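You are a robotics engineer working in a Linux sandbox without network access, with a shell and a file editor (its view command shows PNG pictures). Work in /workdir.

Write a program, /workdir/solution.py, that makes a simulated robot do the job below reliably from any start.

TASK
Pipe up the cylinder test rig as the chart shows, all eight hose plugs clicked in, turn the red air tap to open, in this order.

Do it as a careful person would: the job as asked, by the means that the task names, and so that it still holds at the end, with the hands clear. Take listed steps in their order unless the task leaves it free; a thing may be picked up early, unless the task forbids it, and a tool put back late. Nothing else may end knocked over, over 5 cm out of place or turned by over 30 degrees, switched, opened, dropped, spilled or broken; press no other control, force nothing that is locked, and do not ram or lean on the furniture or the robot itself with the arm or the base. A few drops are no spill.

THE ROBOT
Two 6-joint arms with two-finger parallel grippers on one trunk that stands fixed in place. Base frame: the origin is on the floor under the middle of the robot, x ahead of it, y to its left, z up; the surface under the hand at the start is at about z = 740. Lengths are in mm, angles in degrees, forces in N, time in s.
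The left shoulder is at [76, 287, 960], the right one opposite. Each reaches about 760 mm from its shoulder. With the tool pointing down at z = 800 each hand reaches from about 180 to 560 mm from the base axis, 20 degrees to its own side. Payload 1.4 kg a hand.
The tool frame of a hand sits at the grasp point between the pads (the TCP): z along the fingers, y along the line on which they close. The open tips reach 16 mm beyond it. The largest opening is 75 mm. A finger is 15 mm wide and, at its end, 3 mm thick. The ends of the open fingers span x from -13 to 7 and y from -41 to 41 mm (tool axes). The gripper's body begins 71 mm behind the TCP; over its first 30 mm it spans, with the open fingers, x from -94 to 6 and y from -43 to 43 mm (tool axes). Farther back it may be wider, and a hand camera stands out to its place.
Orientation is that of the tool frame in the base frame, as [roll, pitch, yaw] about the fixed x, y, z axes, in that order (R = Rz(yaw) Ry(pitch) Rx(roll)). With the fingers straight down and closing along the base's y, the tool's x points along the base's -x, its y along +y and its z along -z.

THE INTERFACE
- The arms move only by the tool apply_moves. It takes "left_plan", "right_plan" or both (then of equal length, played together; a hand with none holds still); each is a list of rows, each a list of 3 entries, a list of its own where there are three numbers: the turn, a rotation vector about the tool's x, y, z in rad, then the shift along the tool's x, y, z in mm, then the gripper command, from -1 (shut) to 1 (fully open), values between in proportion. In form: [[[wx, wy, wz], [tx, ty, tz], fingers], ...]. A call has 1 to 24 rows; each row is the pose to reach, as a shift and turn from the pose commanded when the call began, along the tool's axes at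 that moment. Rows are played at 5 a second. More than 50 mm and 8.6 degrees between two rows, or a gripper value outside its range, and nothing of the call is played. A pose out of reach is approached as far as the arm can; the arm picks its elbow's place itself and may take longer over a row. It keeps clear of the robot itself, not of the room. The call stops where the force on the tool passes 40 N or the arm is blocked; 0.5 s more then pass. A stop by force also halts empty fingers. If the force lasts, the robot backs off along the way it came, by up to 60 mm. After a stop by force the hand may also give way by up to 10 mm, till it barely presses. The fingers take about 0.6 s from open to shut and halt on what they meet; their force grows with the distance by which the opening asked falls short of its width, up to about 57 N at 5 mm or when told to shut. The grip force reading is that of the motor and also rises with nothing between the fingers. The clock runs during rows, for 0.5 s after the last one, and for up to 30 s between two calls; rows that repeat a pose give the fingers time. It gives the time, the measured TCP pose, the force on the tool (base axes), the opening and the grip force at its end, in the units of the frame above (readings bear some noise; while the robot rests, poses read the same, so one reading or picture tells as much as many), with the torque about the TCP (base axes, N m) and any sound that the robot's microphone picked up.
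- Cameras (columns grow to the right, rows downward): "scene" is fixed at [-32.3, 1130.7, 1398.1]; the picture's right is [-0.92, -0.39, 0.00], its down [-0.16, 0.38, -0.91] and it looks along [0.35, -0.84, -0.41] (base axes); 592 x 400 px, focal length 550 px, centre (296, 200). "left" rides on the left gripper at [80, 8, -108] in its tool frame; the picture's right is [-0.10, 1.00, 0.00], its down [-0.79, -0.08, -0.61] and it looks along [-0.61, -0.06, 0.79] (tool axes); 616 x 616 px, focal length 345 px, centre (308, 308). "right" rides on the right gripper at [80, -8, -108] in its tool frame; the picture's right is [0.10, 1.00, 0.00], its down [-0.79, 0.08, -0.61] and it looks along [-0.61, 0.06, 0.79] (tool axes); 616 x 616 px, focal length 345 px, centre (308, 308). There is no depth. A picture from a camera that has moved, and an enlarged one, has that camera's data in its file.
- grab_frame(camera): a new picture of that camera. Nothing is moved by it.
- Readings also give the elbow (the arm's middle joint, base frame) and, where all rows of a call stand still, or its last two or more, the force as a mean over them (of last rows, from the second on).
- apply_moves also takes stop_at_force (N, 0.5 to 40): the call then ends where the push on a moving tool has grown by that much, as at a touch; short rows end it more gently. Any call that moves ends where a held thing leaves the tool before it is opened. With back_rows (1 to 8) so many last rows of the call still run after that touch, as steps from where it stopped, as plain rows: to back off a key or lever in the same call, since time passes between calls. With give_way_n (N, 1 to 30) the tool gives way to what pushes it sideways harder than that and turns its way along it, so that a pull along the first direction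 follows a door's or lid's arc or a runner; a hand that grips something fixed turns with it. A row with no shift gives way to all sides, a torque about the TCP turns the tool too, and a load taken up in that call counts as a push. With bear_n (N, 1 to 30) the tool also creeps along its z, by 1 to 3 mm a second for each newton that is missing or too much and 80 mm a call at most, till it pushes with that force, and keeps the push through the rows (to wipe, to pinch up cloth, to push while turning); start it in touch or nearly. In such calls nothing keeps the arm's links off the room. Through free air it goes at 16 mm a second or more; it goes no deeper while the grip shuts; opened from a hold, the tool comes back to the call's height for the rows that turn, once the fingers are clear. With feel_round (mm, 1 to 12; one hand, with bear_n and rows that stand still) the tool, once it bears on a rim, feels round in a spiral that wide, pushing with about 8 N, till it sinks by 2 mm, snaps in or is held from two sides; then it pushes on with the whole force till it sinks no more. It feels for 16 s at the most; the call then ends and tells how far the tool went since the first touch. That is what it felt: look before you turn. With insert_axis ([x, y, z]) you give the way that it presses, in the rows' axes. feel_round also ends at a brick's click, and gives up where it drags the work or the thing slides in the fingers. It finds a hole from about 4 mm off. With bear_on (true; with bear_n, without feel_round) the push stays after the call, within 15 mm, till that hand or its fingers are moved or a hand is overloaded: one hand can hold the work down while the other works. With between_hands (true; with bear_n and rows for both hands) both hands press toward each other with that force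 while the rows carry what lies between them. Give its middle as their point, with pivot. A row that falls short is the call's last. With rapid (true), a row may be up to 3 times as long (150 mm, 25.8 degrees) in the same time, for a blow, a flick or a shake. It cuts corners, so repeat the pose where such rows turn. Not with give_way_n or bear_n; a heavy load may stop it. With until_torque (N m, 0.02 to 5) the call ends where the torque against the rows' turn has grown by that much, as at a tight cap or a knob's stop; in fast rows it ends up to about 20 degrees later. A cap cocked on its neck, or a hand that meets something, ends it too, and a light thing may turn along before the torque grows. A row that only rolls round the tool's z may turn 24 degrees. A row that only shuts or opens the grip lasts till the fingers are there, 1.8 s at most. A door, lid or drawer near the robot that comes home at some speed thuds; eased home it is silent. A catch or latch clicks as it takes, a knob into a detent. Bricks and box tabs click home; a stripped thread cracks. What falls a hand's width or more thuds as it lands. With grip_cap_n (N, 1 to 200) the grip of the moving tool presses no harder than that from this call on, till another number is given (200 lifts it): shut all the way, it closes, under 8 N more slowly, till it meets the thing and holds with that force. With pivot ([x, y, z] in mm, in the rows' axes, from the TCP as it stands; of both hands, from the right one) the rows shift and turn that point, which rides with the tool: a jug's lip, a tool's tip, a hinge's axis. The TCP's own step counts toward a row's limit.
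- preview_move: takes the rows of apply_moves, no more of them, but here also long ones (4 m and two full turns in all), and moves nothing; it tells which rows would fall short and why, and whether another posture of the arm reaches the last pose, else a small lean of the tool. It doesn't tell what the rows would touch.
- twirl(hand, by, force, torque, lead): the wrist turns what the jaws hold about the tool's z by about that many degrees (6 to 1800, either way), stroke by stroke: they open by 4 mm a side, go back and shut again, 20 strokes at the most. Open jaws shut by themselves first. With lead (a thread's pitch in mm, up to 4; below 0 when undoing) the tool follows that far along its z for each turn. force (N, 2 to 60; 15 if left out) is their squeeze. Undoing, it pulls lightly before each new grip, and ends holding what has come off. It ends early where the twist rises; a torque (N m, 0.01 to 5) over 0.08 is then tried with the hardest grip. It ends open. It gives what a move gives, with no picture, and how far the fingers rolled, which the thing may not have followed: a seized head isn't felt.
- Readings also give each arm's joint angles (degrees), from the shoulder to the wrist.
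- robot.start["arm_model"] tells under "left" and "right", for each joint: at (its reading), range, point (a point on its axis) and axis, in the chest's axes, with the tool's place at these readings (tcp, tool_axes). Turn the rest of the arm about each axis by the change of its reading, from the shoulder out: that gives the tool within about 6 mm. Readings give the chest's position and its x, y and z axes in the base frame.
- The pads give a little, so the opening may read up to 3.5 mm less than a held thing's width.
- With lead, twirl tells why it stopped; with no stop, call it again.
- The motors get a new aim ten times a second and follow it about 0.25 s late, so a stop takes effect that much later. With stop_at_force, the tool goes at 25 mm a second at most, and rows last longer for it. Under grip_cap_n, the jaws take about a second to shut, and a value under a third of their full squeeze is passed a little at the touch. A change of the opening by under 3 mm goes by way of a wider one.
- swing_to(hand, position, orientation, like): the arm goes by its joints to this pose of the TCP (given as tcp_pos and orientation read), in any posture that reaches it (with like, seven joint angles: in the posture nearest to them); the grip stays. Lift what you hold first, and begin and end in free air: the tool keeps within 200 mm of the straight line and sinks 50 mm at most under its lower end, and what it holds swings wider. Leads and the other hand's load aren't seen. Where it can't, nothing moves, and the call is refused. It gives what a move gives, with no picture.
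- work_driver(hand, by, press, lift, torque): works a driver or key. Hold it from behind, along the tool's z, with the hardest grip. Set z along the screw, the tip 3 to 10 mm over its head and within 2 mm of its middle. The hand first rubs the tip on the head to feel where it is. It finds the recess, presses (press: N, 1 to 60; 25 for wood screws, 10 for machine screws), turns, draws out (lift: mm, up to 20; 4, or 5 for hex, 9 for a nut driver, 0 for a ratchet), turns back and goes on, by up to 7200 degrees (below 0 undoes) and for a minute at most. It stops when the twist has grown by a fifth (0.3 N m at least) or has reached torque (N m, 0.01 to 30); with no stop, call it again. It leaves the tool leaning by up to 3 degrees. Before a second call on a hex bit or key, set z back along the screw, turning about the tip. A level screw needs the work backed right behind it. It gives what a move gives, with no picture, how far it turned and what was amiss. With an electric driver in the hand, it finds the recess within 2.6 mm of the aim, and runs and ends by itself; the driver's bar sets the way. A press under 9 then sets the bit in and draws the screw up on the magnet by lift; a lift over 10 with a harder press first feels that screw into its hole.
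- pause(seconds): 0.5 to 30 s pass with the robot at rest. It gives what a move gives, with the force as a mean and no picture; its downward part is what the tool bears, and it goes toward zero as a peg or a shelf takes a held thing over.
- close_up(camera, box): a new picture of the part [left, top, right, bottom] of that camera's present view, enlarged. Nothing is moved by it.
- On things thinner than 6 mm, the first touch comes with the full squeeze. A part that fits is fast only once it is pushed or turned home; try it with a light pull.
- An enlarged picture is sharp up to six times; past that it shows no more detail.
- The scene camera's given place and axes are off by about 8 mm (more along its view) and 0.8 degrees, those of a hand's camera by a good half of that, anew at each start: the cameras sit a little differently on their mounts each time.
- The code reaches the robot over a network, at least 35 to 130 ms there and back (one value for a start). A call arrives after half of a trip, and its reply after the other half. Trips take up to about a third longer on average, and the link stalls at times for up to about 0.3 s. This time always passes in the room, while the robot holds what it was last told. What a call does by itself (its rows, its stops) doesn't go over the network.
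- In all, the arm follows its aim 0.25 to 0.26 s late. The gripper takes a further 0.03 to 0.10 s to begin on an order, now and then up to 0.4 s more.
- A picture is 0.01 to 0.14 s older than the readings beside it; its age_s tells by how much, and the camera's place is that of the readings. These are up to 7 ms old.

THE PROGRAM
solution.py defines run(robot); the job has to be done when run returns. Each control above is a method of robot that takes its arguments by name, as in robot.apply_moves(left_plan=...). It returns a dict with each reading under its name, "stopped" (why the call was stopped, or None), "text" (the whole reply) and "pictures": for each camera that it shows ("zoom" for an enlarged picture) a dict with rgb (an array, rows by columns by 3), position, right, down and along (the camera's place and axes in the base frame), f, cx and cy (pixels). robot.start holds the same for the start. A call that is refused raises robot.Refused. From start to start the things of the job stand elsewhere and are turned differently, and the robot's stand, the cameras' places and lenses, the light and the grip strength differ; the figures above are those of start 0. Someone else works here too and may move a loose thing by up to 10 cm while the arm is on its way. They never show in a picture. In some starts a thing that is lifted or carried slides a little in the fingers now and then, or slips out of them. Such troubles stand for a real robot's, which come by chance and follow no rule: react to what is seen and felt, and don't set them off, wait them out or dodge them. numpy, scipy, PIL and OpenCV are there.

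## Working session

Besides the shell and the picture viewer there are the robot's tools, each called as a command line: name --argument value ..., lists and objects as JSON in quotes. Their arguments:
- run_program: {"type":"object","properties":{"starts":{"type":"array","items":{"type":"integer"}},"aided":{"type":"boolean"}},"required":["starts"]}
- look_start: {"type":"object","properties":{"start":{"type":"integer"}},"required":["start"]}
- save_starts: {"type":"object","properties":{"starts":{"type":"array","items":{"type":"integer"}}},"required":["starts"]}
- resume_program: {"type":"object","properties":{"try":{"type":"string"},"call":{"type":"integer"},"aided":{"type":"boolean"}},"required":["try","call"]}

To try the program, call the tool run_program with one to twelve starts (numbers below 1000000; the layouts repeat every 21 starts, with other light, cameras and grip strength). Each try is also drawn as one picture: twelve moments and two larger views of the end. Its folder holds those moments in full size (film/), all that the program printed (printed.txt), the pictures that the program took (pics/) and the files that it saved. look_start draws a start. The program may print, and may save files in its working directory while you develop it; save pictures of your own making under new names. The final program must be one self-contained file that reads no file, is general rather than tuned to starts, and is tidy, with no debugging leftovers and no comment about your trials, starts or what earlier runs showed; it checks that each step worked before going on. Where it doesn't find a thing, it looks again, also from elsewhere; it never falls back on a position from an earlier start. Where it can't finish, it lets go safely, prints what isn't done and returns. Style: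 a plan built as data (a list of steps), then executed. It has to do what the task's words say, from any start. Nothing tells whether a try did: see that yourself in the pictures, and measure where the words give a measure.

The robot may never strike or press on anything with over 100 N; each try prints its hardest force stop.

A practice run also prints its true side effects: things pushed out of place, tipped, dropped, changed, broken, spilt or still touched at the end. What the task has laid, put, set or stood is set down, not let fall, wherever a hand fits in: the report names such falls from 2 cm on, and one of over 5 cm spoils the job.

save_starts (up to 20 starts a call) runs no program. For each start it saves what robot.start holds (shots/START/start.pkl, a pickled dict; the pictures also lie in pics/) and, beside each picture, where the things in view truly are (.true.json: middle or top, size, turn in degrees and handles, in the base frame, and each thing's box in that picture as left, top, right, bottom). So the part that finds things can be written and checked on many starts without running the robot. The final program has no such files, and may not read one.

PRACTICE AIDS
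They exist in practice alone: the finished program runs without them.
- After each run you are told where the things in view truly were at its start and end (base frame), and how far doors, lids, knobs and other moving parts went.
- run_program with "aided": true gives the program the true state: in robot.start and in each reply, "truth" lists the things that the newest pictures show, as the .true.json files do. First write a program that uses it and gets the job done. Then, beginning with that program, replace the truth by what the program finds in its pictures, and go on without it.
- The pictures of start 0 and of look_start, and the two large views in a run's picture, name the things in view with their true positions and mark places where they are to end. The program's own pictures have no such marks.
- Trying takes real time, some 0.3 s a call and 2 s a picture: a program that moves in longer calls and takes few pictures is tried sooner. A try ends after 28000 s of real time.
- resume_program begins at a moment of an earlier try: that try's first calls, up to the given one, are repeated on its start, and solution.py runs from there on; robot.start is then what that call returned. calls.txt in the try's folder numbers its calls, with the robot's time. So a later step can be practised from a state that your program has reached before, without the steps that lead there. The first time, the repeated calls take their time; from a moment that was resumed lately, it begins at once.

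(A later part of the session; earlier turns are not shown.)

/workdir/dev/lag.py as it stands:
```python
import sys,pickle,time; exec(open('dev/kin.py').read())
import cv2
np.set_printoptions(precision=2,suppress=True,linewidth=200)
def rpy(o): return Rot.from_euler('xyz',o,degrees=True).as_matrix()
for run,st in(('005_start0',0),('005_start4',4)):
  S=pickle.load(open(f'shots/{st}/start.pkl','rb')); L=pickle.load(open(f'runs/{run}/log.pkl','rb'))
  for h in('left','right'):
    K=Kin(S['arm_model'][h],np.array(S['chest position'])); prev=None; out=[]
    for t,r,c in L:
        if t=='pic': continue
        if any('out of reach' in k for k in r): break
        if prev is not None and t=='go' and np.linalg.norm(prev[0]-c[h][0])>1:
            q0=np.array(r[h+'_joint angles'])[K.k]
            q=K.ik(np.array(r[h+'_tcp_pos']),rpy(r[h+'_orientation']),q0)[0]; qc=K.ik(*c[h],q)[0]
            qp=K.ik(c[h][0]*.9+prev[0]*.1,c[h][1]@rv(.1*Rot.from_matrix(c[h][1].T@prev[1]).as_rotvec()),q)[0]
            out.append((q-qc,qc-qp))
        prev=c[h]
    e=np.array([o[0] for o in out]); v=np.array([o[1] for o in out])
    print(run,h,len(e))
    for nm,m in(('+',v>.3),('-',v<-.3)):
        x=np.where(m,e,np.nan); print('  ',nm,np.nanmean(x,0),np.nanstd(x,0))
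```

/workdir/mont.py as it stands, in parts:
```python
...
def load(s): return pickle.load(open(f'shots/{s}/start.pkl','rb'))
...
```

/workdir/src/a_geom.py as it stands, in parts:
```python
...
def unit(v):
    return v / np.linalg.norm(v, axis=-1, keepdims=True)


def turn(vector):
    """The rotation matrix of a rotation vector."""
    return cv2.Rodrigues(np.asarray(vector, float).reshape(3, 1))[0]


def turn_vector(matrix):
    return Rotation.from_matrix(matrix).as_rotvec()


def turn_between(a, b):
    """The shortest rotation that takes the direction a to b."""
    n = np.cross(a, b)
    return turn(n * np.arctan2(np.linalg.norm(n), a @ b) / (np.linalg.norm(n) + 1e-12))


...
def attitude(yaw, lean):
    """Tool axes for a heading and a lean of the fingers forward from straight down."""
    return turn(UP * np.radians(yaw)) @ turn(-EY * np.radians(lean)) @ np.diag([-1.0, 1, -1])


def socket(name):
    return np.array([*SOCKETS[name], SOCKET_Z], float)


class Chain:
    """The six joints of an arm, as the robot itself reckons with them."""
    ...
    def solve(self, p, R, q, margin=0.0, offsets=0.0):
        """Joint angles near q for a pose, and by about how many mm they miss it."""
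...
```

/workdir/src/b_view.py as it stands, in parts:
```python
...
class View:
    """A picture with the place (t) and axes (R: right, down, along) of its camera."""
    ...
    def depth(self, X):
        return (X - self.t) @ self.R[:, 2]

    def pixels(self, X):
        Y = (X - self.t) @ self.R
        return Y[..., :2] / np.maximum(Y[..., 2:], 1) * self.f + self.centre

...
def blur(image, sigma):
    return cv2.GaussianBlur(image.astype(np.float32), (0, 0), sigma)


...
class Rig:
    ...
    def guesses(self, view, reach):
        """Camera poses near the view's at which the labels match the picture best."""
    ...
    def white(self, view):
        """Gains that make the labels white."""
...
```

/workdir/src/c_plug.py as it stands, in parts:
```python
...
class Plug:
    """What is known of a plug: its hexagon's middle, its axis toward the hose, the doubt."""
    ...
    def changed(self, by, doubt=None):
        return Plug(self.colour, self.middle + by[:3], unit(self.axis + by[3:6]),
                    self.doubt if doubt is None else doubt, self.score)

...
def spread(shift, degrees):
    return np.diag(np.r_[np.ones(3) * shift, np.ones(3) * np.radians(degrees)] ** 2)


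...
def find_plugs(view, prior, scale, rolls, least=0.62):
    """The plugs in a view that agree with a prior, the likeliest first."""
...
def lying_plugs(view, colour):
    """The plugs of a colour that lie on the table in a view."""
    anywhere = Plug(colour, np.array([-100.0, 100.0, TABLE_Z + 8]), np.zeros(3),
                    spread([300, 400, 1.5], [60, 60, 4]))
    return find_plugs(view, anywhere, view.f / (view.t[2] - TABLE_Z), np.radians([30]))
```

View /workdir/start0/pics/000_scene.png

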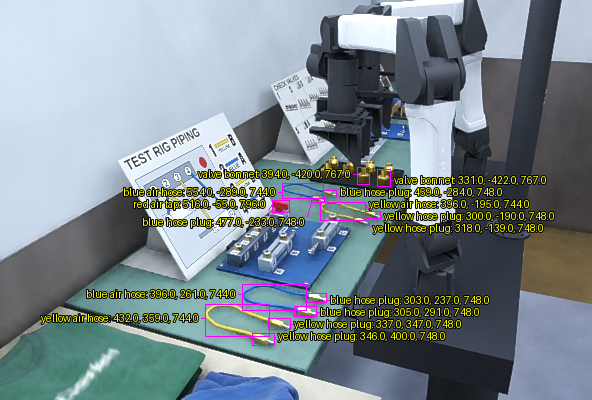

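View /workdir/start0/pics/000_left.png

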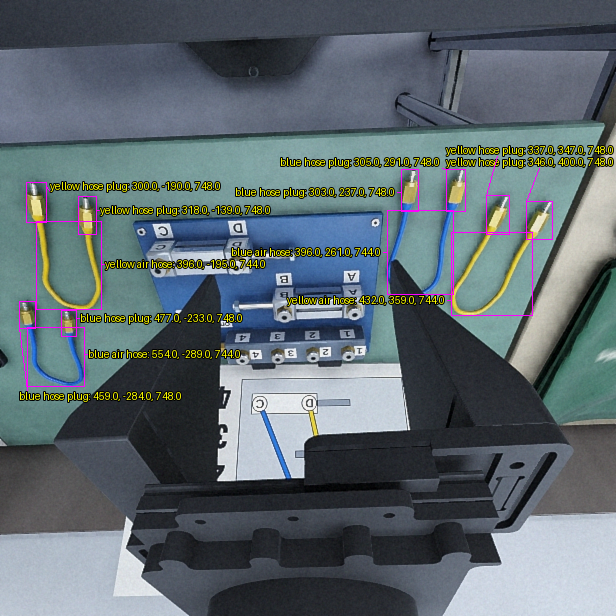

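View /workdir/start0/pics/000_right.png

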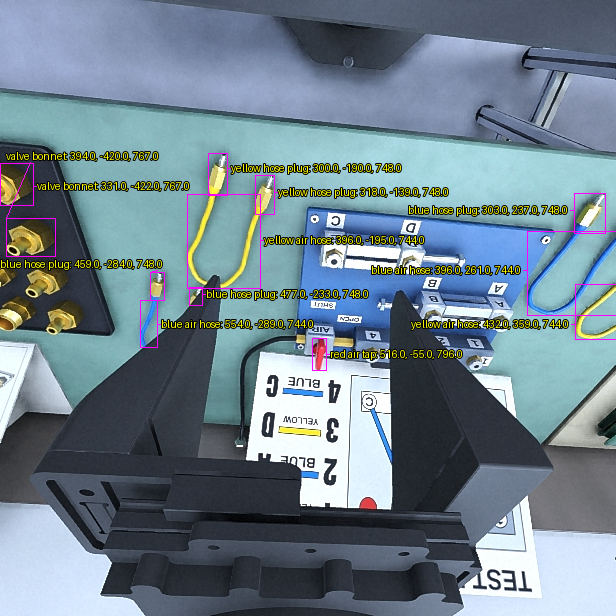

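```bash
cd /workdir && python3 dev/lag.py; cat dev/err.py; python3 - <<'E'
import pickle,numpy as np
np.set_printoptions(precision=1,suppress=True,linewidth=200)
S=pickle.load(open('shots/0/start.pkl','rb')); print(list(S.keys())); m=S['arm_model']['left']
R=np.array(m['tool_axes']).T
for a,r,p,x in zip(m['at'],m['range'],m['point'],m['axis']): print(a,r,p,x,R.T@(np.array(p)-m['tcp']))
print(m['tcp'],m['tool_axes']); print({k:v for k,v in S['pictures']['left'].items() if k!='rgb'})
for s in range(20):
    S=pickle.load(open(f'shots/{s}/start.pkl','rb')); print(s,S['left_tcp_pos'],S['right_tcp_pos'],S['chest position'],round(S['pictures']['left']['f'],1),end=' | ' if s%2==0 else '\n')
E
```

```text
005_start0 left 27
   + [-0.26 -0.59 -0.44 -0.24 -0.39 -0.32] [0.09 0.28 0.25 0.32 0.17 0.18]
   - [0.19 0.57 0.39 0.41 0.29 0.21] [0.13 0.08 0.43 0.24 0.14 0.14]
005_start0 right 19
   + [-0.19 -0.82 -0.47 -0.58 -0.42 -0.32] [0.08 0.59 0.36 0.57 0.15 0.13]
   - [0.19 0.65 0.83 0.45 0.34 0.3 ] [0.1  0.3  1.09 0.36 0.17 0.12]
005_start4 left 27
   + [-0.22 -0.57 -0.23 -0.27 -0.32 -0.32] [0.14 0.21 0.2  0.24 0.17 0.15]
   - [0.33 0.47 0.36 0.24 0.39 0.4 ] [0.12 0.32 0.34 0.28 0.18 0.19]
005_start4 right 27
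   + [-0.15 -0.68 -0.36 -0.11 -0.37 -0.31] [0.09 0.4  0.5  0.2  0.2  0.2 ]
   - [0.21 0.61 0.39 0.34 0.32 0.24] [0.13 0.3  0.38 0.26 0.11 0.16]
import sys,pickle,time; exec(open('dev/kin.py').read()); exec(open('dev/vis.py').read())
from scipy.optimize import least_squares
np.set_printoptions(precision=2,suppress=True,linewidth=200)
P,V=pickle.load(open('dev/ba1.pkl','rb'))
def rpy(o): return Rot.from_euler('xyz',o,degrees=True).as_matrix()
def rvec(R): return Rot.from_matrix(R).as_rotvec()
for run,st in(('005_start0',0),('005_start4',4)):
  S=pickle.load(open(f'shots/{st}/start.pkl','rb'))
  for h in('left','right'):
    K=Kin(S['arm_model'][h],np.array(S['chest position']))
    W=[v for v in V if v['run']==run and v['hand']==h and not v['zoom'] and v['n']>.75*v['v']]
    D=[]
    for v in W:
        c0=Cam(v['cam'][0]); p=np.array(v['read'][h+'_tcp_pos']); R=rpy(v['read'][h+'_orientation']); q=np.array(v['read'][h+'_joint angles'])[K.k]
        D.append((q,R.T@(c0.t-p),R.T@c0.R,v['cam'][2]+v['off'],v['cam'][1],c0,np.abs(K.fk(q)[0]-p).max()))
    print(run,h,len(W),'mount',np.mean([d[1] for d in D],0),np.std([d[1] for d in D],0),'fk err',max(d[6] for d in D))
    e=np.array([np.r_[d[3]-d[5].t,np.degrees(rvec(d[4]@d[5].R.T))] for d in D]); print(' raw mean',e.mean(0),'sd',e.std(0))
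    def tau(q):
        p,R,Pj,A=K.fk(q); ms=[(Pj[1]+Pj[2])/2,(Pj[2]+Pj[3])/2,Pj[4],Pj[5]]; m=[1.4,1,.5,.8]; first=[1,2,3,5]
        return np.array([sum(A[j]@np.cross((c-Pj[j])/1000,[0,0,-9.8*w]) for c,w,f in zip(ms,m,first) if j<=f) for j in range(6)])
    TA=[tau(d[0]) for d in D]
    def res(x,mode):
        r=[]
        for d,ta in zip(D,TA):
            q=d[0]+x[:6]
            if 'g' in mode: q=q+x[12:18]*ta
            if 's' in mode: q=q+x[18:24]*(d[0]-K.at)/100
            p,R,_,_=K.fk(q); t=p+R@(d[1]+x[6:9]); Rc=R@rv(np.radians(x[9:12]))@d[2]
            if 'b' in mode: Rb=rv(np.radians(np.r_[x[27:29],0])); t=Rb@(t-K.pt[0])+K.pt[0]+x[24:27]; Rc=Rb@Rc
            r+=list(t-d[3])+list(np.degrees(rvec(Rc@d[4].T))*3)
        return np.r_[r,x*.03]
    for mode in('','g','s','b','gb','gsb'):
        s=least_squares(res,np.zeros(29),args=(mode,)); r=s.fun[:-29].reshape(-1,6)/[1,1,1,3,3,3]
        print('  ',mode.ljust(3),'sd',r.std(0),'' if mode not in('','g','gsb') else s.x[:12 if mode=='' else 18 if mode=='g' else 29])
['stopped', 'text', 'time_s', 'left_tcp_pos', 'left_orientation', 'left_force', 'left_wrist_torque', 'left_opening', 'left_finger_force', 'left_joint angles', 'left_elbow', 'right_tcp_pos', 'right_orientation', 'right_force', 'right_wrist_torque', 'right_opening', 'right_finger_force', 'right_joint angles', 'right_elbow', 'chest position', 'chest axes', 'pictures', 'arm_model']
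39.11 [-148.0, 173.0] [60.0, 300.0, -40.9] [0.0, 0.0, -1.0] [189.5 191.8 110.2]
7.23 [-88.0, 118.0] [75.5, 287.4, 0.0] [0.6308, 0.7759, 0.0] [174.1 178.9  69.4]
0.0 [0.0, 0.0] [75.5, 287.4, 0.0] [0.0, 0.0, 0.0] [174.1 178.9  69.4]
85.32 [2.0, 175.0] [101.3, 266.4, 261.9] [0.6308, 0.7759, 0.0] [ 148.7  155.6 -192.4]
87.2 [-88.0, 88.0] [293.3, 110.3, 311.0] [0.6308, 0.7759, 0.0] [ -43.7   -0.5 -240.4]
89.53 [2.0, 178.0] [324.2, 85.2, 237.1] [0.7759, -0.6308, 0.0044] [ -74.8  -24.8 -166.3]
38.96 [-118.0, 118.0] [293.5, 109.8, 201.7] [0.0017, 0.0091, 1.0] [ -44.1    0.  -131.1]
[249.2, 108.7, 70.7] [[-1.0, 0.0027, 0.0017], [0.0027, 1.0, -0.0091], [-0.0017, -0.0091, -1.0]]
{'position': array([ 169.9,  117.6, 1139.9]), 'right': array([ 0.1,  1. , -0. ]), 'down': array([ 0.8, -0.1,  0.6]), 'along': array([ 0.6, -0.1, -0.8]), 'f': 345.2, 'cx': 308.0, 'cy': 308.0, 'age_s': 0.022}
0 [249.2, 108.8, 1030.8] [259.3, -87.9, 1029.3] [0.0, -0.0, 960.1] 345.2 | 1 [285.7, 170.9, 1030.3] [396.7, -302.6, 884.5] [-0.0, -0.1, 960.1] 345.2
2 [304.5, 300.3, 1031.7] [293.1, -165.5, 1033.1] [-0.0, 0.0, 960.1] 345.2 | 3 [253.6, 103.8, 1029.9] [250.1, -111.2, 1030.3] [0.1, -0.1, 959.9] 345.2
4 [253.7, 103.0, 1030.6] [246.9, -114.6, 1030.0] [-0.1, 0.0, 960.0] 345.2 | 5 [305.5, 300.0, 1028.4] [270.5, -195.2, 1030.6] [-0.0, 0.0, 959.9] 345.2
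6 [248.5, 111.4, 1030.4] [251.2, -110.8, 1030.7] [-0.1, 0.0, 960.0] 345.2 | 7 [303.5, 297.5, 1029.6] [311.6, -241.6, 1030.3] [-0.1, -0.1, 960.1] 345.2
8 [306.3, 301.9, 1029.7] [297.7, -151.7, 1029.4] [0.2, 0.2, 960.1] 345.2 | 9 [291.7, 156.3, 1030.2] [249.8, -112.3, 1030.3] [-0.0, -0.2, 959.7] 345.2
10 [306.0, 299.1, 1031.3] [313.6, -239.0, 1030.6] [0.1, -0.2, 960.1] 345.2 | 11 [286.4, 430.3, 1026.2] [280.9, -182.1, 1030.3] [0.0, -0.0, 960.1] 345.2
12 [315.5, 237.2, 1030.3] [396.5, -302.8, 884.5] [0.1, -0.1, 960.0] 345.2 | 13 [306.2, 299.7, 1030.6] [297.3, -154.7, 1030.3] [-0.3, -0.0, 959.9] 345.2
14 [249.4, 115.4, 1030.2] [257.6, -91.4, 1028.9] [-0.1, 0.0, 960.0] 345.2 | 15 [248.7, 110.8, 1030.0] [397.8, -303.1, 884.6] [0.0, 0.1, 959.9] 345.2
16 [250.7, 110.9, 1030.1] [295.6, -153.1, 1029.7] [-0.0, 0.0, 960.3] 345.2 | 17 [312.9, 237.7, 1029.6] [397.7, -301.4, 884.4] [-0.0, -0.1, 959.9] 345.2
18 [254.1, 97.0, 1030.4] [251.4, -104.1, 1030.4] [-0.1, -0.1, 960.0] 345.2 | 19 [253.2, 98.3, 1031.1] [253.7, -103.1, 1030.4] [-0.0, -0.0, 960.0] 345.2
```

```bash
cd /workdir && ls runs/004_start0 runs/004_start0/pics runs/004_start0/film; cat shots/0/pics/000_left.true.json | head -c 2500
```

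```text
runs/004_start0:
calls.txt
film
film.png
log.pkl
pics
printed.txt
solution.py

runs/004_start0/film:
00_0s.png
01_0s.png
02_6s.png
03_6s.png
04_6s.png
05_12s.png
06_12s.png
07_19s.png
08_19s.png
09_19s.png
10_19s.png
11_19s.png

runs/004_start0/pics:
000_left.json
000_left.png
000_right.json
000_right.png
000_scene.json
000_scene.png
004_zoom.json
004_zoom.png
007_zoom.json
007_zoom.png
008_zoom.json
008_zoom.png
010_zoom.json
010_zoom.png
012_zoom.json
012_zoom.png
015_zoom.json
015_zoom.png
016_left.json
016_left.png
018_zoom.json
018_zoom.png
019_left.json
019_left.png
021_zoom.json
021_zoom.png
022_left.json
022_left.png
025_zoom.json
025_zoom.png
{"time_s": 0.0, "things": [{"name": "yellow air hose", "centre": [432.0, 359.0, 744.0], "corners": [[359.0, 344.0, 748.0], [483.0, 333.0, 743.0], [488.0, 368.0, 743.0], [367.0, 397.0, 748.0]], "top_z": 748.0, "box": [451, 232, 532, 315]}, {"name": "yellow hose plug", "centre": [346.0, 400.0, 748.0], "size": [14.0, 16.0, 46.0], "yaw": 81.0, "tilt": 90, "foot_top_z": [740.0, 756.0], "box": [526, 201, 552, 239]}, {"name": "yellow hose plug", "centre": [337.0, 347.0, 748.0], "size": [14.0, 16.0, 46.0], "yaw": 81.0, "tilt": 90, "foot_top_z": [740.0, 756.0], "box": [486, 195, 509, 234]}, {"name": "blue air hose", "centre": [396.0, 261.0, 744.0], "corners": [[327.0, 290.0, 748.0], [325.0, 236.0, 748.0], [442.0, 238.0, 743.0], [448.0, 283.0, 743.0]], "top_z": 748.0, "box": [387, 210, 453, 294]}, {"name": "blue hose plug", "centre": [305.0, 291.0, 748.0], "size": [14.0, 16.0, 46.0], "yaw": 88.0, "tilt": 90, "foot_top_z": [740.0, 756.0], "box": [446, 169, 465, 211]}, {"name": "blue hose plug", "centre": [303.0, 237.0, 748.0], "size": [14.0, 16.0, 46.0], "yaw": 88.0, "tilt": 90, "foot_top_z": [740.0, 756.0], "box": [401, 169,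 418, 211]}, {"name": "yellow air hose", "centre": [396.0, -195.0, 744.0], "corners": [[321.0, -197.0, 748.0], [441.0, -230.0, 743.0], [452.0, -196.0, 743.0], [339.0, -146.0, 748.0]], "top_z": 748.0, "box": [36, 221, 101, 309]}, {"name": "yellow hose plug", "centre": [318.0, -139.0, 748.0], "size": [14.0, 16.0, 46.0], "yaw": 71.0, "tilt": 90, "foot_top_z": [740.0, 756.0], "box": [78, 196, 96, 234]}, {"name": "yellow hose plug", "centre": [300.0, -190.0, 748.0], "size": [14.0, 16.0, 46.0], "yaw": 71.0, "tilt": 90, "foot_top_z": [740.0, 756.0], "box": [26, 182, 46, 222]}, {"name": "blue air hose", "centre": [554.0, -289.0, 744.0], "corners": [[479.0, -291.0, 748.0], [591.0, -324.0, 743.0], [610.0, -283.0, 743.0], [497.0, -240.0, 748.0]], "top_z": 748.0, "box": [27, 327, 84, 386]}, {"name": "blue hose plug", "centre": [477.0, -233.0, 748.0], "size": [14.0, 16.0, 46.0], "yaw": 71.0, "tilt": 90, "foot_top_z": [740.0, 756.0], "box": [61, 310, 76, 336]}, {"name": "blue hose plug", "centre": [459.0, -284.0, 748.0], "size": [14.0, 16.0, 46.0], "yaw": 70.0, "tilt": 90, "foot_top_z": [740.0, 756.0], "box": [19, 301, 35, 328]}, {"name": "red air tap", "centre": [516.0, -55.0, 796.0], "handles": [[519.0, -55.0, 800.0]], "moves": "turns", "axis": [0.0, 0.0, 1.0], "pivot": [519.0, -55.0, 780.0], "now": 0.0, "shut_open": [0.0, -90.0]}, {"name": "valve bonnet", "
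```

```bash
cd /workdir && cat > src/d_hand.py <<'E'
# ---------------------------------------------------------------- a hand and its camera

class Setback(Exception):
    """A step didn't work out as planned."""


def picture_axes(picture):
    return turn(turn_vector(np.array([picture[k] for k in ("right", "down", "along")]).T))


def find_fingertips(pictures):
    """The pixels of both open fingertips: the dark that stays while the background moves."""
    grey = np.max([blur(rgb.max(2), 0.6) for rgb in pictures], 0)[220:360, 160:460]
    grey = cv2.resize(grey, None, fx=4, fy=4, interpolation=cv2.INTER_CUBIC)
    dark = grey < 0.6 * np.percentile(grey, 8) + 0.4 * np.median(grey[:100])
    dark = cv2.morphologyEx(dark.astype(np.uint8), cv2.MORPH_OPEN, np.ones((5, 5)))
    count, labels, stats, _ = cv2.connectedComponentsWithStats(dark)
    tips = []
    for k in sorted(range(1, count), key=lambda k: -stats[k, cv2.CC_STAT_AREA])[:2]:
        top = stats[k, cv2.CC_STAT_TOP]
        column = np.nonzero(labels[top:top + 20] == k)[1].mean()
        tips.append(((column + 0.5) / 4 + 159.5, top / 4 + 219.5))
    return np.array(sorted(tips))


class Hand:
    """An arm, moved in the rig's frame. Its errors are learned from pictures of the rig."""

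    # Joint offsets, turn and shift of the shoulder, turn and shift of the camera.
    DOUBT = np.r_[[2.5] * 6, np.radians([1, 1, 5]), 300, 300, 6, np.radians([0.5] * 3), [4] * 3]
    # How far each joint trails its command, in degrees.
    PLAY = np.array([0.2, 0.55, 0.38, 0.28, 0.33, 0.28])

    def __init__(self, robot, side):
        start = robot.start
        self.robot, self.side, self.sign = robot, side, 1 if side == "left" else -1
        self.chain = Chain(start["arm_model"][side], np.array(start["chest position"]))
        self.read(start)
        self.command, self.grip = self.q, 1.0
        p, R = self.chain.pose(self.q)
        picture = start["pictures"][side]
        self.mount = R.T @ picture_axes(picture), R.T @ (picture["position"] - p)
        self.errors, self.sightings, self.fingertips = np.zeros(18), [], None
        self.gains = np.ones(3)

    def read(self, reply):
        value = lambda name: np.array(reply[f"{self.side}_{name}"], float)
        R = Rotation.from_euler("xyz", value("orientation"), degrees=True).as_matrix()
        self.q = self.chain.solve(value("tcp_pos"), R, value("joint angles")[self.chain.used],
                                  margin=-5)[0]
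        self.opening, self.force, self.reply = value("opening"), value("force"), reply

    # What the joint readings mean.

    def pose(self, q=None, errors=None):
        errors = self.errors if errors is None else errors
        p, R = self.chain.pose((self.q if q is None else q) + errors[:6])
        base, shoulder = turn(errors[6:9]), self.chain.points[0]
        return base @ (p - shoulder) + shoulder + errors[9:12], base @ R

    def joints(self, p, R, near=None, margin=1.0):
        """The joint readings at which the tool has a pose, or None if it can't have it."""
        base, shoulder = turn(self.errors[6:9]), self.chain.points[0]
        q, miss = self.chain.solve(base.T @ (p - shoulder - self.errors[9:12]) + shoulder,
                                   base.T @ R, self.q if near is None else near,
                                   margin, self.errors[:6])
        return q if miss < 0.5 else None

    def camera_on_tool(self, errors=None):
        errors = self.errors if errors is None else errors
        return turn(errors[12:15]) @ self.mount[0], self.mount[1] + errors[15:]

    def camera(self, q=None, errors=None):
        (p, R), (axes, place) = self.pose(q, errors), self.camera_on_tool(errors)
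        return R @ axes, p + R @ place

    def learn(self):
        """Fits the errors to all sightings of the rig and of the fingertips."""
        def misses(scaled):
            errors, parts = scaled * self.DOUBT, [scaled]
            for q, R, t, weight in self.sightings:
                axes, place = self.camera(q, errors)
                parts.append(weight @ np.r_[cv2.Rodrigues(axes @ R.T)[0][:, 0], place - t])
            if self.fingertips:
                picture, half, seen = self.fingertips
                tips = np.array([[5.6, -half, 16], [5.6, half, 16]])
                off = View(picture, *self.camera_on_tool(errors)).pixels(tips) - seen
                parts += [off.mean(0) / 0.6, (off[1] - off[0]) / [1.5, 0.6]]
            return np.concatenate(parts)
        fit = least_squares(misses, self.errors / self.DOUBT, loss="soft_l1", f_scale=2,
                            max_nfev=12, ftol=1e-3)
        self.errors = fit.x * self.DOUBT

    # Looking.

    def look(self, learn=True):
        """A new picture, its camera set right by the rig where that is in view."""
        picture = self.robot.grab_frame(camera=self.side)["pictures"][self.side]
        view = View(picture, *self.camera())
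        settled = len(self.sightings) >= 4
        starts = [view] if settled else RIG.guesses(view, 35)
        fits = [RIG.fit(start, (6, 4, 3, 2, 2), *((0.4, 2.5) if settled else (2, 10)))
                for start in starts]
        fitted, agreeing, information = max(fits, key=lambda fit: fit[1], default=(view, 0, 0))
        view.agreeing = agreeing
        if agreeing >= (60 if settled else 130):
            view.R, view.t = fitted.R, fitted.t
            self.gains = RIG.white(view) if agreeing > 130 else self.gains
            if learn:
                self.sight(view, information)
        view.rgb = view.rgb * self.gains.astype(np.float32)
        return view

    def sight(self, view, information):
        doubt = np.linalg.inv(information + 1e-6 * np.eye(6))
        doubt += np.diag([np.radians(0.12) ** 2] * 3 + [0.5 ** 2] * 3)
        weight = np.linalg.inv(np.linalg.cholesky(doubt))
        self.sightings = self.sightings[:8] + self.sightings[8:][-16:]
        self.sightings.append((self.q, view.R, view.t, weight))
        self.learn()

    def zoom(self, view, X, size):
        """An enlarged part of the present view, so many mm wide around a point."""
        half = int(np.clip(size / 2 * view.f / view.depth(X), 52, 300))
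        u, v = (int(c) for c in np.clip(view.pixels(X), half, len(view.rgb) - half))
        picture = self.robot.close_up(camera=self.side, box=[u - half, v - half, u + half, v + half])
        near = View(picture["pictures"]["zoom"], view.R, view.t)
        near.rgb = near.rgb * self.gains.astype(np.float32)
        return near

    # Moving.

    def play(self, commands, **options):
        """Plays joint commands as rows; tells whether all of them ran."""
        for first in range(0, len(commands), 24):
            batch = commands[first:first + 24]
            p0, R0 = self.chain.pose(self.command)
            rows = [[turn_vector(R0.T @ R).tolist(), (R0.T @ (p - p0)).tolist(), self.grip]
                    for p, R in map(self.chain.pose, batch)]
            self.read(self.robot.apply_moves(**{f"{self.side}_plan": rows}, **options))
            slack = 2.5 * self.PLAY
            self.command = self.q + np.clip(batch[-1] - self.q, -slack, slack)
            if self.reply["stopped"]:
                self.command = self.q
                return False
        return True

    def follow(self, way, rest=1, **options):
        """Goes through joint readings, leading each joint by its play."""
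        lead, before, commands = self.command - self.q, self.q, []
        for q in way:
            wanted = np.clip(lead + 3 * (q - before), -self.PLAY, self.PLAY)
            lead, before = np.where(np.abs(q - before) > 0.04, wanted, lead), q
            commands.append(q + lead)
        return self.play(commands + commands[-1:] * rest, **options)

    def line(self, p, R, step=30.0, begin=None):
        """Joint readings along a straight way to a pose, or None if it leaves the reach."""
        q = self.q if begin is None else begin
        p0, R0 = self.pose(q)
        by = turn_vector(R0.T @ R)
        count = int(max(np.linalg.norm(p - p0) / step, np.linalg.norm(by) * 300 / step)) + 1
        way = []
        for part in np.arange(1, count + 1) / count:
            q = self.joints(p0 + part * (p - p0), R0 @ turn(part * by), q)
            if q is None:
                return None
            way.append(q)
        return way

    def sweep(self, goal, step=30.0, begin=None):
        """Joint readings along the way on which all joints turn evenly to the goal."""
        q = self.q if begin is None else begin
        poses = [self.chain.pose(q + part * (goal - q)) for part in np.linspace(0, 1, 9)]
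        longest = max(max(np.linalg.norm(b[0] - a[0]), 300 * np.linalg.norm(turn_vector(a[1].T @ b[1])))
                      for a, b in zip(poses, poses[1:]))
        count = int(8 * longest / step) + 1
        return [q + part * (goal - q) for part in np.arange(1, count + 1) / count]

    def move(self, p, R=None, step=30.0, **options):
        way = self.line(p, self.pose()[1] if R is None else R, step)
        if way is None:
            raise Setback(f"the {self.side} hand can't reach there")
        return self.follow(way, **options)

    def settle(self, p, R, within=0.8, tries=3):
        """Nudges the tool till it reads a pose closely."""
        for _ in range(tries):
            now, axes = self.pose()
            if np.linalg.norm(p - now) + 40 * np.linalg.norm(turn_vector(R @ axes.T)) < within + 0.4:
                break
            self.move(p, R)

    def set_fingers(self, opening):
        self.grip = float(np.clip(opening / 37.5 - 1, -1, 1))
        self.play([self.command] * 3)


def viewpoint(hand, target, yaw, lean, distance, above=20):
    """The tool pose at which the camera sees a target so many degrees off its fingers' side."""
    R, angle = attitude(yaw, lean), np.radians(37.6 - above)
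    way = np.array([-np.sin(angle), 0, np.cos(angle)])
    return target - R @ (distance * way + hand.mount[1]), R


def find_rig(hand):
    """Searches the table before the robot for the rig; tells whether it was found."""
    picture = hand.robot.grab_frame(camera=hand.side)["pictures"][hand.side]
    R, t = hand.camera(errors=np.zeros(18))
    best = None, 130, None
    for x in (480, 580, 380):
        for y in (-100, 0, -200, 100, -300):
            for guess in RIG.guesses(View(picture, R, t - [x, y, 0]), 35)[:2]:
                best = max(best, RIG.fit(guess, (6, 4, 3, 2, 2), 2, 40), key=lambda fit: fit[1])
            if best[1] > 200:
                break
        if best[1] > 200:
            break
    if best[0] is None:
        return False
    hand.errors[9:11] = (best[0].t - t)[:2]
    hand.sight(best[0], best[2])
    return True
E
cat > dev/dbg.py <<'E'
# ---- dev helpers
import pickle, time
np.set_printoptions(precision=1,suppress=True,linewidth=200)
LOGF=open('log.txt','w'); REC=[]
def log(*a): print(*a,file=LOGF,flush=True)
class Spy:
    "records calls"
    def __init__(s,r): s.r=r; s.start=r.start; s.Refused=r.Refused; s.n=0; s.truth=r.start.get('truth',[]); s.t=0
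    def __getattr__(s,name):
        f=getattr(s.r,name)
        def call(**kw):
            rep=f(**kw); s.n+=1; s.t=rep.get('time_s',s.t)
            if 'truth' in rep and rep.get('pictures'): s.truth=rep['truth']
            extra={k:v for k,v in rep.items() if not k.startswith(('left_','right_','chest')) and k not in('text','pictures','truth','time_s','stopped')}
            if extra or rep.get('stopped'): log('   #',s.n,name,'STOP:' if rep.get('stopped') else '',rep.get('stopped') or '',extra)
            return rep
        return call
def yl(R):
    z=R[:,2]; y=R[:,1]; yaw=np.degrees(np.arctan2(-y[0],y[1])); f=np.array([np.cos(np.radians(yaw)),np.sin(np.radians(yaw)),0])
    return np.array([yaw,np.degrees(np.arctan2(z@f,-z[2])),np.degrees(np.arcsin(y[2]))])
def show(h,tag,want=None):
    p,R=h.pose(); log(f'#{h.robot.n} t{h.robot.t:.0f}',tag,h.side[0],p,yl(R),'F',h.force,'op',h.opening,*(['err',p-want[0],np.degrees(turn_vector(R@want[1].T))] if want else []))
def truth_plugs(robot,off,colour=''):
    return [(t['name'][0],np.array(t['centre'])-off,t.get('yaw'),t.get('tilt')) for t in robot.truth if 'plug' in t['name'] and colour in t['name']]
def scene(robot,box=(170,130,400,380)): return robot.close_up(camera='scene',box=list(box))
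E
cat > mk.sh <<'E'
#!/bin/bash
cd /workdir; for f in src/[a-y]_*.py; do cat $f; echo; echo; done > solution.py; cat dev/dbg.py "$@" >> solution.py; python3 -m py_compile solution.py
E
cat > dev/e4.py <<'E'
def go(h,p,R,tag='go',step=35):
    q=h.joints(p,R,h.chain.at*0+[h.sign*20,20,85,50,90,0])
    if q is None: log('unreachable',tag,p,yl(R)); return False
    h.follow(h.sweep(q,step)); show(h,tag,(p,R)); return True
def calibrate(h):
    sg=h.sign
    go(h,np.array([300,sg*100.,1030]),attitude(0,15),'survey')
    assert find_rig(h); log('rig',h.errors[9:12])
    pics=[]
    for yaw,lean,dist in ((-20,10,330),(0,45,260),(-60,45,260),(-50,0,280),(-20,-15,270),(-25,55,230)):
        p,R=viewpoint(h,RIG_MIDDLE,sg*yaw,lean,dist)
        if not go(h,p,R,'cal'): continue
        t0=h.camera()[1]; v=h.look(); pics.append(v.picture['rgb']); log('  agree',v.agreeing,'pred err',v.t-t0,'after',v.t-h.camera()[1])
    tips=find_fingertips(pics); h.fingertips=(v.picture,(h.opening+3.5)/2,tips); h.learn(); log('tips',tips.ravel(),'errors',h.errors[:6],np.degrees(h.errors[6:9]),h.errors[9:12],np.degrees(h.errors[12:15]),h.camera_on_tool()[1])
def run(robot):
    robot=Spy(robot); tap=[t for t in robot.truth if 'tap' in t['name']][0]['pivot']; off=np.array([tap[0],tap[1],0.])
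    T=truth_plugs(robot,off,'blue')
    L,Rt=Hand(robot,'left'),Hand(robot,'right')
    go(Rt,np.array([280,-380,1000.]),attitude(0,0),'park')
    calibrate(L); h=L
    c,yaw=sorted([(t[1],t[2]) for t in T if t[1][1]>200],key=lambda t:-t[0][1])[0]   # left plug, so P2 is on the right
    a=np.radians(yaw-90); ax=np.array([np.cos(a),np.sin(a),0]); m=c+4.5*ax
    R=attitude(yaw-90,-30); h.grip=0.0
    go(h,m+[0,0,100],R,'above'); h.move(m+[0,0,45],R); v=h.look(); log('agree',v.agreeing,[(p.middle-m,p.axis,round(p.score,2)) for p in lying_plugs(v,'blue')])
    h.move(m+[0,0,15],R); h.settle(m+[0,0,15],R); show(h,'hover',(m+[0,0,15],R))
    h.move(m+[0,0,4],R,step=5); show(h,'down',(m+[0,0,4],R))
    h.set_fingers(0); show(h,'shut'); p,R=h.pose()
    held=Plug('blue',R.T@(m-p)*[1,0,1],unit(R.T@ax*[1,0,1]),spread([2,.4,2],[3,1,3])); log('held prior',held.middle,held.axis*100)
    h.move(p+[0,0,100],R); show(h,'lift')
    def aim(held,tip,yaw):
        al=np.degrees(np.arctan2(-held.axis[0],-held.axis[2])); R=attitude(yaw,al); R=turn_between(R@held.axis,UP)@R
        return tip-R@held.at(PLUG_TIP),R
    S=socket('A'); Y=-60
    go(h,*aim(held,S+[-20,30,120],Y),'carry'); scene(robot); log(truth_plugs(robot,off,'blue'))
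    h.move(*aim(held,S+[0,0,50],Y),step=15); scene(robot); log(truth_plugs(robot,off,'blue'))
    for it,hgt in enumerate((15,6)):
        w=aim(held,S+[0,0,hgt],Y); h.move(*w,step=10); h.settle(*w); show(h,'hov',w)
        v=h.look(); z=h.zoom(v,h.pose()[0]+[0,0,-10],75); zt=View(z.picture,*h.camera_on_tool()); zt.rgb=z.rgb
        REC.append((zt.picture,h.gains,zt.R,zt.t,held.middle,held.axis,v.picture,v.R,v.t))
        fs=find_plugs(zt,held,zt.f/zt.depth(held.middle),ANY_ROLL); log('agree',v.agreeing,'cam-model',v.t-h.camera()[1],[(f.middle,f.axis*100,round(f.score,2),round(f.share,2)) for f in fs])
        if fs: held=fs[0].changed(np.zeros(6),held.doubt)
        p,R=h.pose(); log('  model centre',p+R@held.at(-4.5),truth_plugs(robot,off,'blue'))
    w=aim(held,S+[0,0,2],Y); h.move(*w,step=5); show(h,'pre',w)
    h.play([h.command]*4,bear_n=15,feel_round=5,insert_axis=(-held.axis).tolist()); show(h,'insert'); log(h.reply['text'])
    p,R=h.pose(); log('tip',p+R@held.at(PLUG_TIP)); scene(robot); log(truth_plugs(robot,off,'blue')); h.look(False)
    pickle.dump((REC,L.errors,L.mount,L.sightings,held.middle,held.axis),open('rec.pkl','wb'))
E
./mk.sh dev/e4.py
```

```text
(no output)
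```

run_program --starts '[0]' --aided true

```text
start 0: the program ran to its end; ended at 46 s after 36 calls; force stops 1, the hardest at 40 N; side effects: tr plug is still touched; picture: runs/006_start0/film.png
truly, at the start (base frame, mm): yellow air hose middle [432.0, 359.0, 744.0]; yellow hose plug middle [346.0, 400.0, 748.0], turned 81.0 degrees; yellow hose plug middle [337.0, 347.0, 748.0], turned 81.0 degrees; blue air hose middle [396.0, 261.0, 744.0]; blue hose plug middle [305.0, 291.0, 748.0], turned 88.0 degrees; blue hose plug middle [303.0, 237.0, 748.0], turned 88.0 degrees; yellow air hose middle [396.0, -195.0, 744.0]; yellow hose plug middle [318.0, -139.0, 748.0], turned 71.0 degrees; yellow hose plug middle [300.0, -190.0, 748.0], turned 71.0 degrees; blue air hose middle [554.0, -289.0, 744.0]; blue hose plug middle [477.0, -233.0, 748.0], turned 71.0 degrees; blue hose plug middle [459.0, -284.0, 748.0], turned 70.0 degrees; red air tap middle [516.0, -55.0, 796.0], turned to 0.0 degrees (shut 0.0, open -90.0); valve bonnet middle [331.0, -422.0, 767.0], turned 90.0 degrees; valve bonnet middle [394.0, -420.0, 767.0], turned 85.0 degrees
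truly, at the end (base frame, mm): yellow air hose middle [432.0, 359.0, 744.0]; yellow hose plug middle [346.0, 400.0, 748.0], turned 81.0 degrees; yellow hose plug middle [337.0, 347.0, 748.0], turned 81.0 degrees; blue air hose middle [491.0, 106.0, 869.0]; blue hose plug middle [480.0, 173.0, 788.0], turned 30.0 degrees; blue hose plug middle [430.0, 103.0, 796.0], turned 50.0 degrees; yellow air hose middle [396.0, -195.0, 744.0]; yellow hose plug middle [318.0, -139.0, 748.0], turned 71.0 degrees; yellow hose plug middle [300.0, -190.0, 748.0], turned 71.0 degrees; blue air hose middle [554.0, -289.0, 744.0]; blue hose plug middle [477.0, -233.0, 748.0], turned 71.0 degrees; blue hose plug middle [459.0, -284.0, 748.0], turned 70.0 degrees; red air tap middle [516.0, -55.0, 796.0], turned to 0.0 degrees (shut 0.0, open -90.0); piping chart middle [679.0, 63.0, 873.0], turned -92.0 degrees; valve bonnet middle [331.0, -422.0, 767.0], turned 90.0 degrees; valve bonnet middle [394.0, -420.0, 767.0], turned 85.0 degrees
truly, parts that move: red air tap turns from 0 (shut) to -90 (open) degrees: 0 at the start, 0 to 0 on the way, 0 at the end
```

```bash
cd /workdir && cut -c1-330 runs/006_start0/log.txt; ls runs/006_start0/pics | grep png | tr '\n' ' '
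```

```text
   # 1 apply_moves   {"right joints allow a turn about the tool's z of": [140.0, -100.0]}
#1 t3 park r [ 280.  -381.5 1000.1] [-0.   0.1 -0.4] F [1.7 0.7 1.1] op 75.2 err [ 0.  -1.5  0.1] [-0.4 -0.1 -0. ]
   # 2 apply_moves   {"left joints allow a turn about the tool's z of": [170.0, -80.0]}
#2 t4 survey l [ 301.    99.7 1029.9] [ 0.2 15.1 -0. ] F [ 1.9 -1.2  0.4] op 75.2 err [ 1.  -0.3 -0.1] [ 0.  -0.1  0.2]
   # 3 grab_frame   {'taken': ''}
rig [-529.    48.6    0.2]
   # 4 apply_moves   {"left joints allow a turn about the tool's z of": [130.0, -110.0]}
#4 t6 cal l [-122.   122.5  968.8] [-19.8  10.   -0.2] F [-3.6  2.7 -2.7] op 75.2 err [ 2.9  0.5 -0.1] [-0.2  0.   0.2]
   # 5 grab_frame   {'taken': ''}
  agree 309 pred err [-2.1 -6.8  1.9] after [ 0.2 -0.1  0.1]
   # 6 apply_moves   {"left joints allow a turn about the tool's z of": [160.0, -80.0]}
#6 t9 cal l [-167.7  102.   868.4] [-0.1 44.7  0.1] F [ 2.4 -3.3 -1.4] op 75.2 err [-0.2 -0.4 -0.4] [ 0.1  0.3 -0.1]
   # 7 grab_frame   {'taken': ''}
  agree 280 pred err [ 1.6  1.9 -3.5] after [ 0.   0.1 -0.2]
   # 8 apply_moves   {"left joints allow a turn about the tool's z of": [80.0, -160.0]}
#8 t12 cal l [-125.2  190.4  868.8] [-60.1  45.1   0.1] F [ 2.3 -1.5 -1.4] op 75.2 err [ 0.1 -0.3  0. ] [-0.  -0.2 -0.1]
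   # 9 grab_frame   {'taken': ''}
  agree 284 pred err [ 1.2 -1.4 -0.5] after [ 0.  -0.1 -0. ]
unreachable cal [-79.1 109.1 927.9] [-50.   0.   0.]
unreachable cal [-38.4  90.5 913.8] [-20. -15.   0.]
   # 10 apply_moves   {"left joints allow a turn about the tool's z of": [120.0, -110.0]}
#10 t15 cal l [-150.1  141.1  840.7] [-24.7  54.7   0.1] F [0.2 0.7 2.5] op 75.2 err [-0.3  2.3 -0.7] [0.2 0.3 0.3]
   # 11 grab_frame   {'taken': ''}
  agree 130 pred err [ 0.2  0.4 -0.1] after [ 0.2  0.3 -0.1]
tips [209.8 274.5 394.9 259.5] errors [ 0.1 -0.   0.6  1.8  0.5  4.2] [ 0.3 -0.4 -0.3] [-510.9   58.9   -2.2] [ 0.3  0.1 -0.1] [  80.7   10.9 -109.9]
   # 12 apply_moves   {"left joints allow a turn about the tool's z of": [110.0, -120.0]}
#12 t18 above l [-208.5  344.9  849.1] [ -1.9 -29.8  -0.2] F [-0.4  0.2 -0.3] op 38.0 err [ 1.  -0.9  1.1] [-0.2 -0.2  0.1]
   # 13 apply_moves   {"left joints allow a turn about the tool's z of": [110.0, -120.0]}
   # 14 grab_frame   {'taken': ''}
agree 29 [(array([-4.7,  1.1,  1.7]), array([ 1., -0.,  0.]), np.float32(1.0)), (array([ -6.5, -53.8,  -0.4]), array([ 1. , -0.1, -0. ]), np.float32(0.94))]
   # 15 apply_moves   {"left joints allow a turn about the tool's z of": [110.0, -120.0]}
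#15 t21 hover l [-210.   345.6  762.8] [ -2.5 -30.1   0. ] F [-0.2  0.3  0.1] op 38.0 err [-0.5 -0.2 -0.2] [ 0.   0.1 -0.5]
   # 16 apply_moves   {"left joints allow a turn about the tool's z of": [120.0, -120.0]}
#16 t22 down l [-210.3  346.4  758.3] [ -2.  -30.7  -0. ] F [-1.5  0.   4.3] op 38.0 err [-0.8  0.5  6.3] [ 0.   0.7 -0. ]
   # 17 apply_moves   {"left joints allow a turn about the tool's z of": [120.0, -120.0]}
#17 t24 shut l [-210.3  347.3  758.3] [ -2.1 -30.8   0.2] F [-1.9  0.6  3.3] op 12.8
held prior [-6.  -0.   8.4] [-85.9   0.  -51.2]
   # 18 apply_moves   {"left joints allow a turn about the tool's z of": [120.0, -120.0]}
#18 t26 lift l [-208.7  346.3  853.4] [ -1.9 -29.1  -0.1] F [ 2.6 -0.4 -2.7] op 12.8
   # 19 apply_moves   {"left joints allow a turn about the tool's z of": [70.0, -170.0]}
#19 t30 carry l [-102.4  271.   939.8] [-59.6  58.5  -0.3] F [ 3.7 -0.2 -1.1] op 12.8 err [-2.2  2.1 -0.8] [0.4 0.7 0.4]
   # 20 close_up   {'1.60 times; it has an f, cx and cy of its own': ''}
[('b', array([-97., 263., 935.]), 31.0, 36), ('b', array([-110.,  215.,  833.]), 59.0, 27), ('b', array([ -42., -178.,  748.]), 71.0, 90), ('b', array([ -60., -229.,  748.]), 70.0, 90)]
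   # 21 apply_moves   {"left joints allow a turn about the tool's z of": [70.0, -170.0]}
   # 22 close_up   {'1.60 times; it has an f, cx and cy of its own': ''}
[('b', array([-73., 233., 868.]), 31.0, 35), ('b', array([-92., 156., 796.]), 58.0, 17), ('b', array([ -42., -178.,  748.]), 71.0, 90), ('b', array([ -60., -229.,  748.]), 70.0, 90)]
   # 23 apply_moves   {"left joints allow a turn about the tool's z of": [70.0, -170.0]}
   # 24 apply_moves   {"left joints allow a turn about the tool's z of": [70.0, -170.0]}
#24 t34 hov l [-80.4 239.7 836.3] [-59.9  59.2   0.1] F [-4.2 -0.5  0.9] op 12.8 err [-0.2  0.8  0.6] [ 0.1 -0.1  0.1]
   # 25 grab_frame   {'taken': ''}
   # 26 close_up   {'3.24 times; it has an f, cx and cy of its own': ''}
agree 108 cam-model [ 0.2  0.4 -0.2] [(array([-2.1, -0.3,  8.9]), array([-85.6,   1.2, -51.7]), np.float32(0.77), np.float64(0.33))]
  model centre [-75.7 232.3 828.4] [('b', array([-74., 232., 832.]), 31.0, 35), ('b', array([-92., 157., 795.]), 51.0, 14), ('b', array([ -42., -178.,  748.]), 71.0, 90), ('b', array([ -60., -229.,  748.]), 70.0, 90)]
   # 27 apply_moves   {"left joints allow a turn about the tool's z of": [70.0, -170.0]}
   # 28 apply_moves   {"left joints allow a turn about the tool's z of": [70.0, -170.0]}
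   # 29 apply_moves   {"left joints allow a turn about the tool's z of": [70.0, -170.0]}
   # 30 apply_moves   {"left joints allow a turn about the tool's z of": [70.0, -170.0]}
#30 t39 hov l [-78.  237.9 830.4] [-59.9  58.8   1. ] F [0.5 1.1 1.7] op 12.8 err [1.1 0.1 0.1] [ 0.3 -0.2  0.1]
   # 31 grab_frame   {'taken': ''}
   # 32 close_up   {'3.28 times; it has an f, cx and cy of its own': ''}
agree 91 cam-model [-0.1  0.7 -0.1] [(array([-1.9, -0.3,  8.6]), array([-85.6,   1.5, -51.6]), np.float32(0.77), np.float64(0.34))]
  model centre [-74.  230.9 822.9] [('b', array([-72., 230., 827.]), 31.0, 36), ('b', array([-92., 157., 795.]), 51.0, 13), ('b', array([ -42., -178.,  748.]), 71.0, 90), ('b', array([ -60., -229.,  748.]), 70.0, 90)]
   # 33 apply_moves   {"left joints allow a turn about the tool's z of": [70.0, -170.0]}
#33 t40 pre l [-77.2 238.  828.4] [-59.9  59.2   1.2] F [0.1 0.  1.4] op 12.8 err [1.8 0.7 2.1] [-0.1 -0.4  0.1]
   # 34 apply_moves STOP: stopped in row 4 (left hand): the force on the tool passed its limit at 40 N (the readings are from after the stop); the commanded pose is now the measured one {"left joints allow a turn about the tool's z of": [70.0, -160.0], 'the left tool went since the first touch': [22.7, 3.0, -27.8], 'stops so far
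#34 t45 insert l [-44.8 236.7 790.8] [-60.6  65.    7.4] F [0.1 0.7 0.7] op 12.8
time_s: 45.4
left_tcp_pos: [476.0, 178.9, 799.5]
left_orientation: [151.2, 63.1, 91.6]
left_force: [0.1, 0.7, 0.7]
left_mean force: [-2.67, 0.97, 6.47]
left_wrist_torque: [0.01, -0.11, 0.0]
left_opening: 12.8
left_finger_force: 56.6
left_joint angles: [2.3, 34.3, 0.0, 135.0, -42.7, 41.7, -42.7]
left_elbow: [228.2, 292.9, 1178.1]
right_tcp_pos: [278.8, -381.6, 999.9]
right_orientation: [-179.6, 0.0, 179.9]
right_force: [-0.8, 0.8, 0.3]
right_mean force: [1.71, -0.01, 0.48]
right_wrist_torque: [0.01, 0.01, 0.03]
right_opening: 75.2
right_finger_force: 0.2
right_joint angles: [-17.0, 0.6, 0.0, 99.4, 79.8, 90.4, -16.9]
right_elbow: [81.9, -306.9, 1223.9]
left joints allow a turn about the tool's z of: [70.0, -160.0]
the left tool went since the first touch: [22.7, 3.0, -27.8]
chest position: [0.0, -0.0, 960.1]
chest axes: [[1.0, 0.0, 0.0], [0.0, 1.0, 0.0], [0.0, 0.0, 1.0]]
stops so far: 1, the hardest at 40 N
stopped in row 4 (left hand): the force on the tool passed its limit at 40 N (the readings are from after the stop); the commanded pose is now the measured one
tip [-36.6 228.2 761.6]
   # 35 close_up   {'1.60 times; it has an f, cx and cy of its own': ''}
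[('b', array([-38., 228., 788.]), 30.0, 30), ('b', array([-89., 158., 796.]), 50.0, 26), ('b', array([ -42., -178.,  748.]), 71.0, 90), ('b', array([ -60., -229.,  748.]), 70.0, 90)]
   # 36 grab_frame   {'taken': ''}
000_left.png 000_right.png 000_scene.png 003_left.png 006_left.png 008_left.png 011_left.png 013_left.png 017_left.png 025_zoom.png 027_zoom.png 030_left.png 031_zoom.png 037_left.png 038_zoom.png 042_zoom.png 043_left.png 
```

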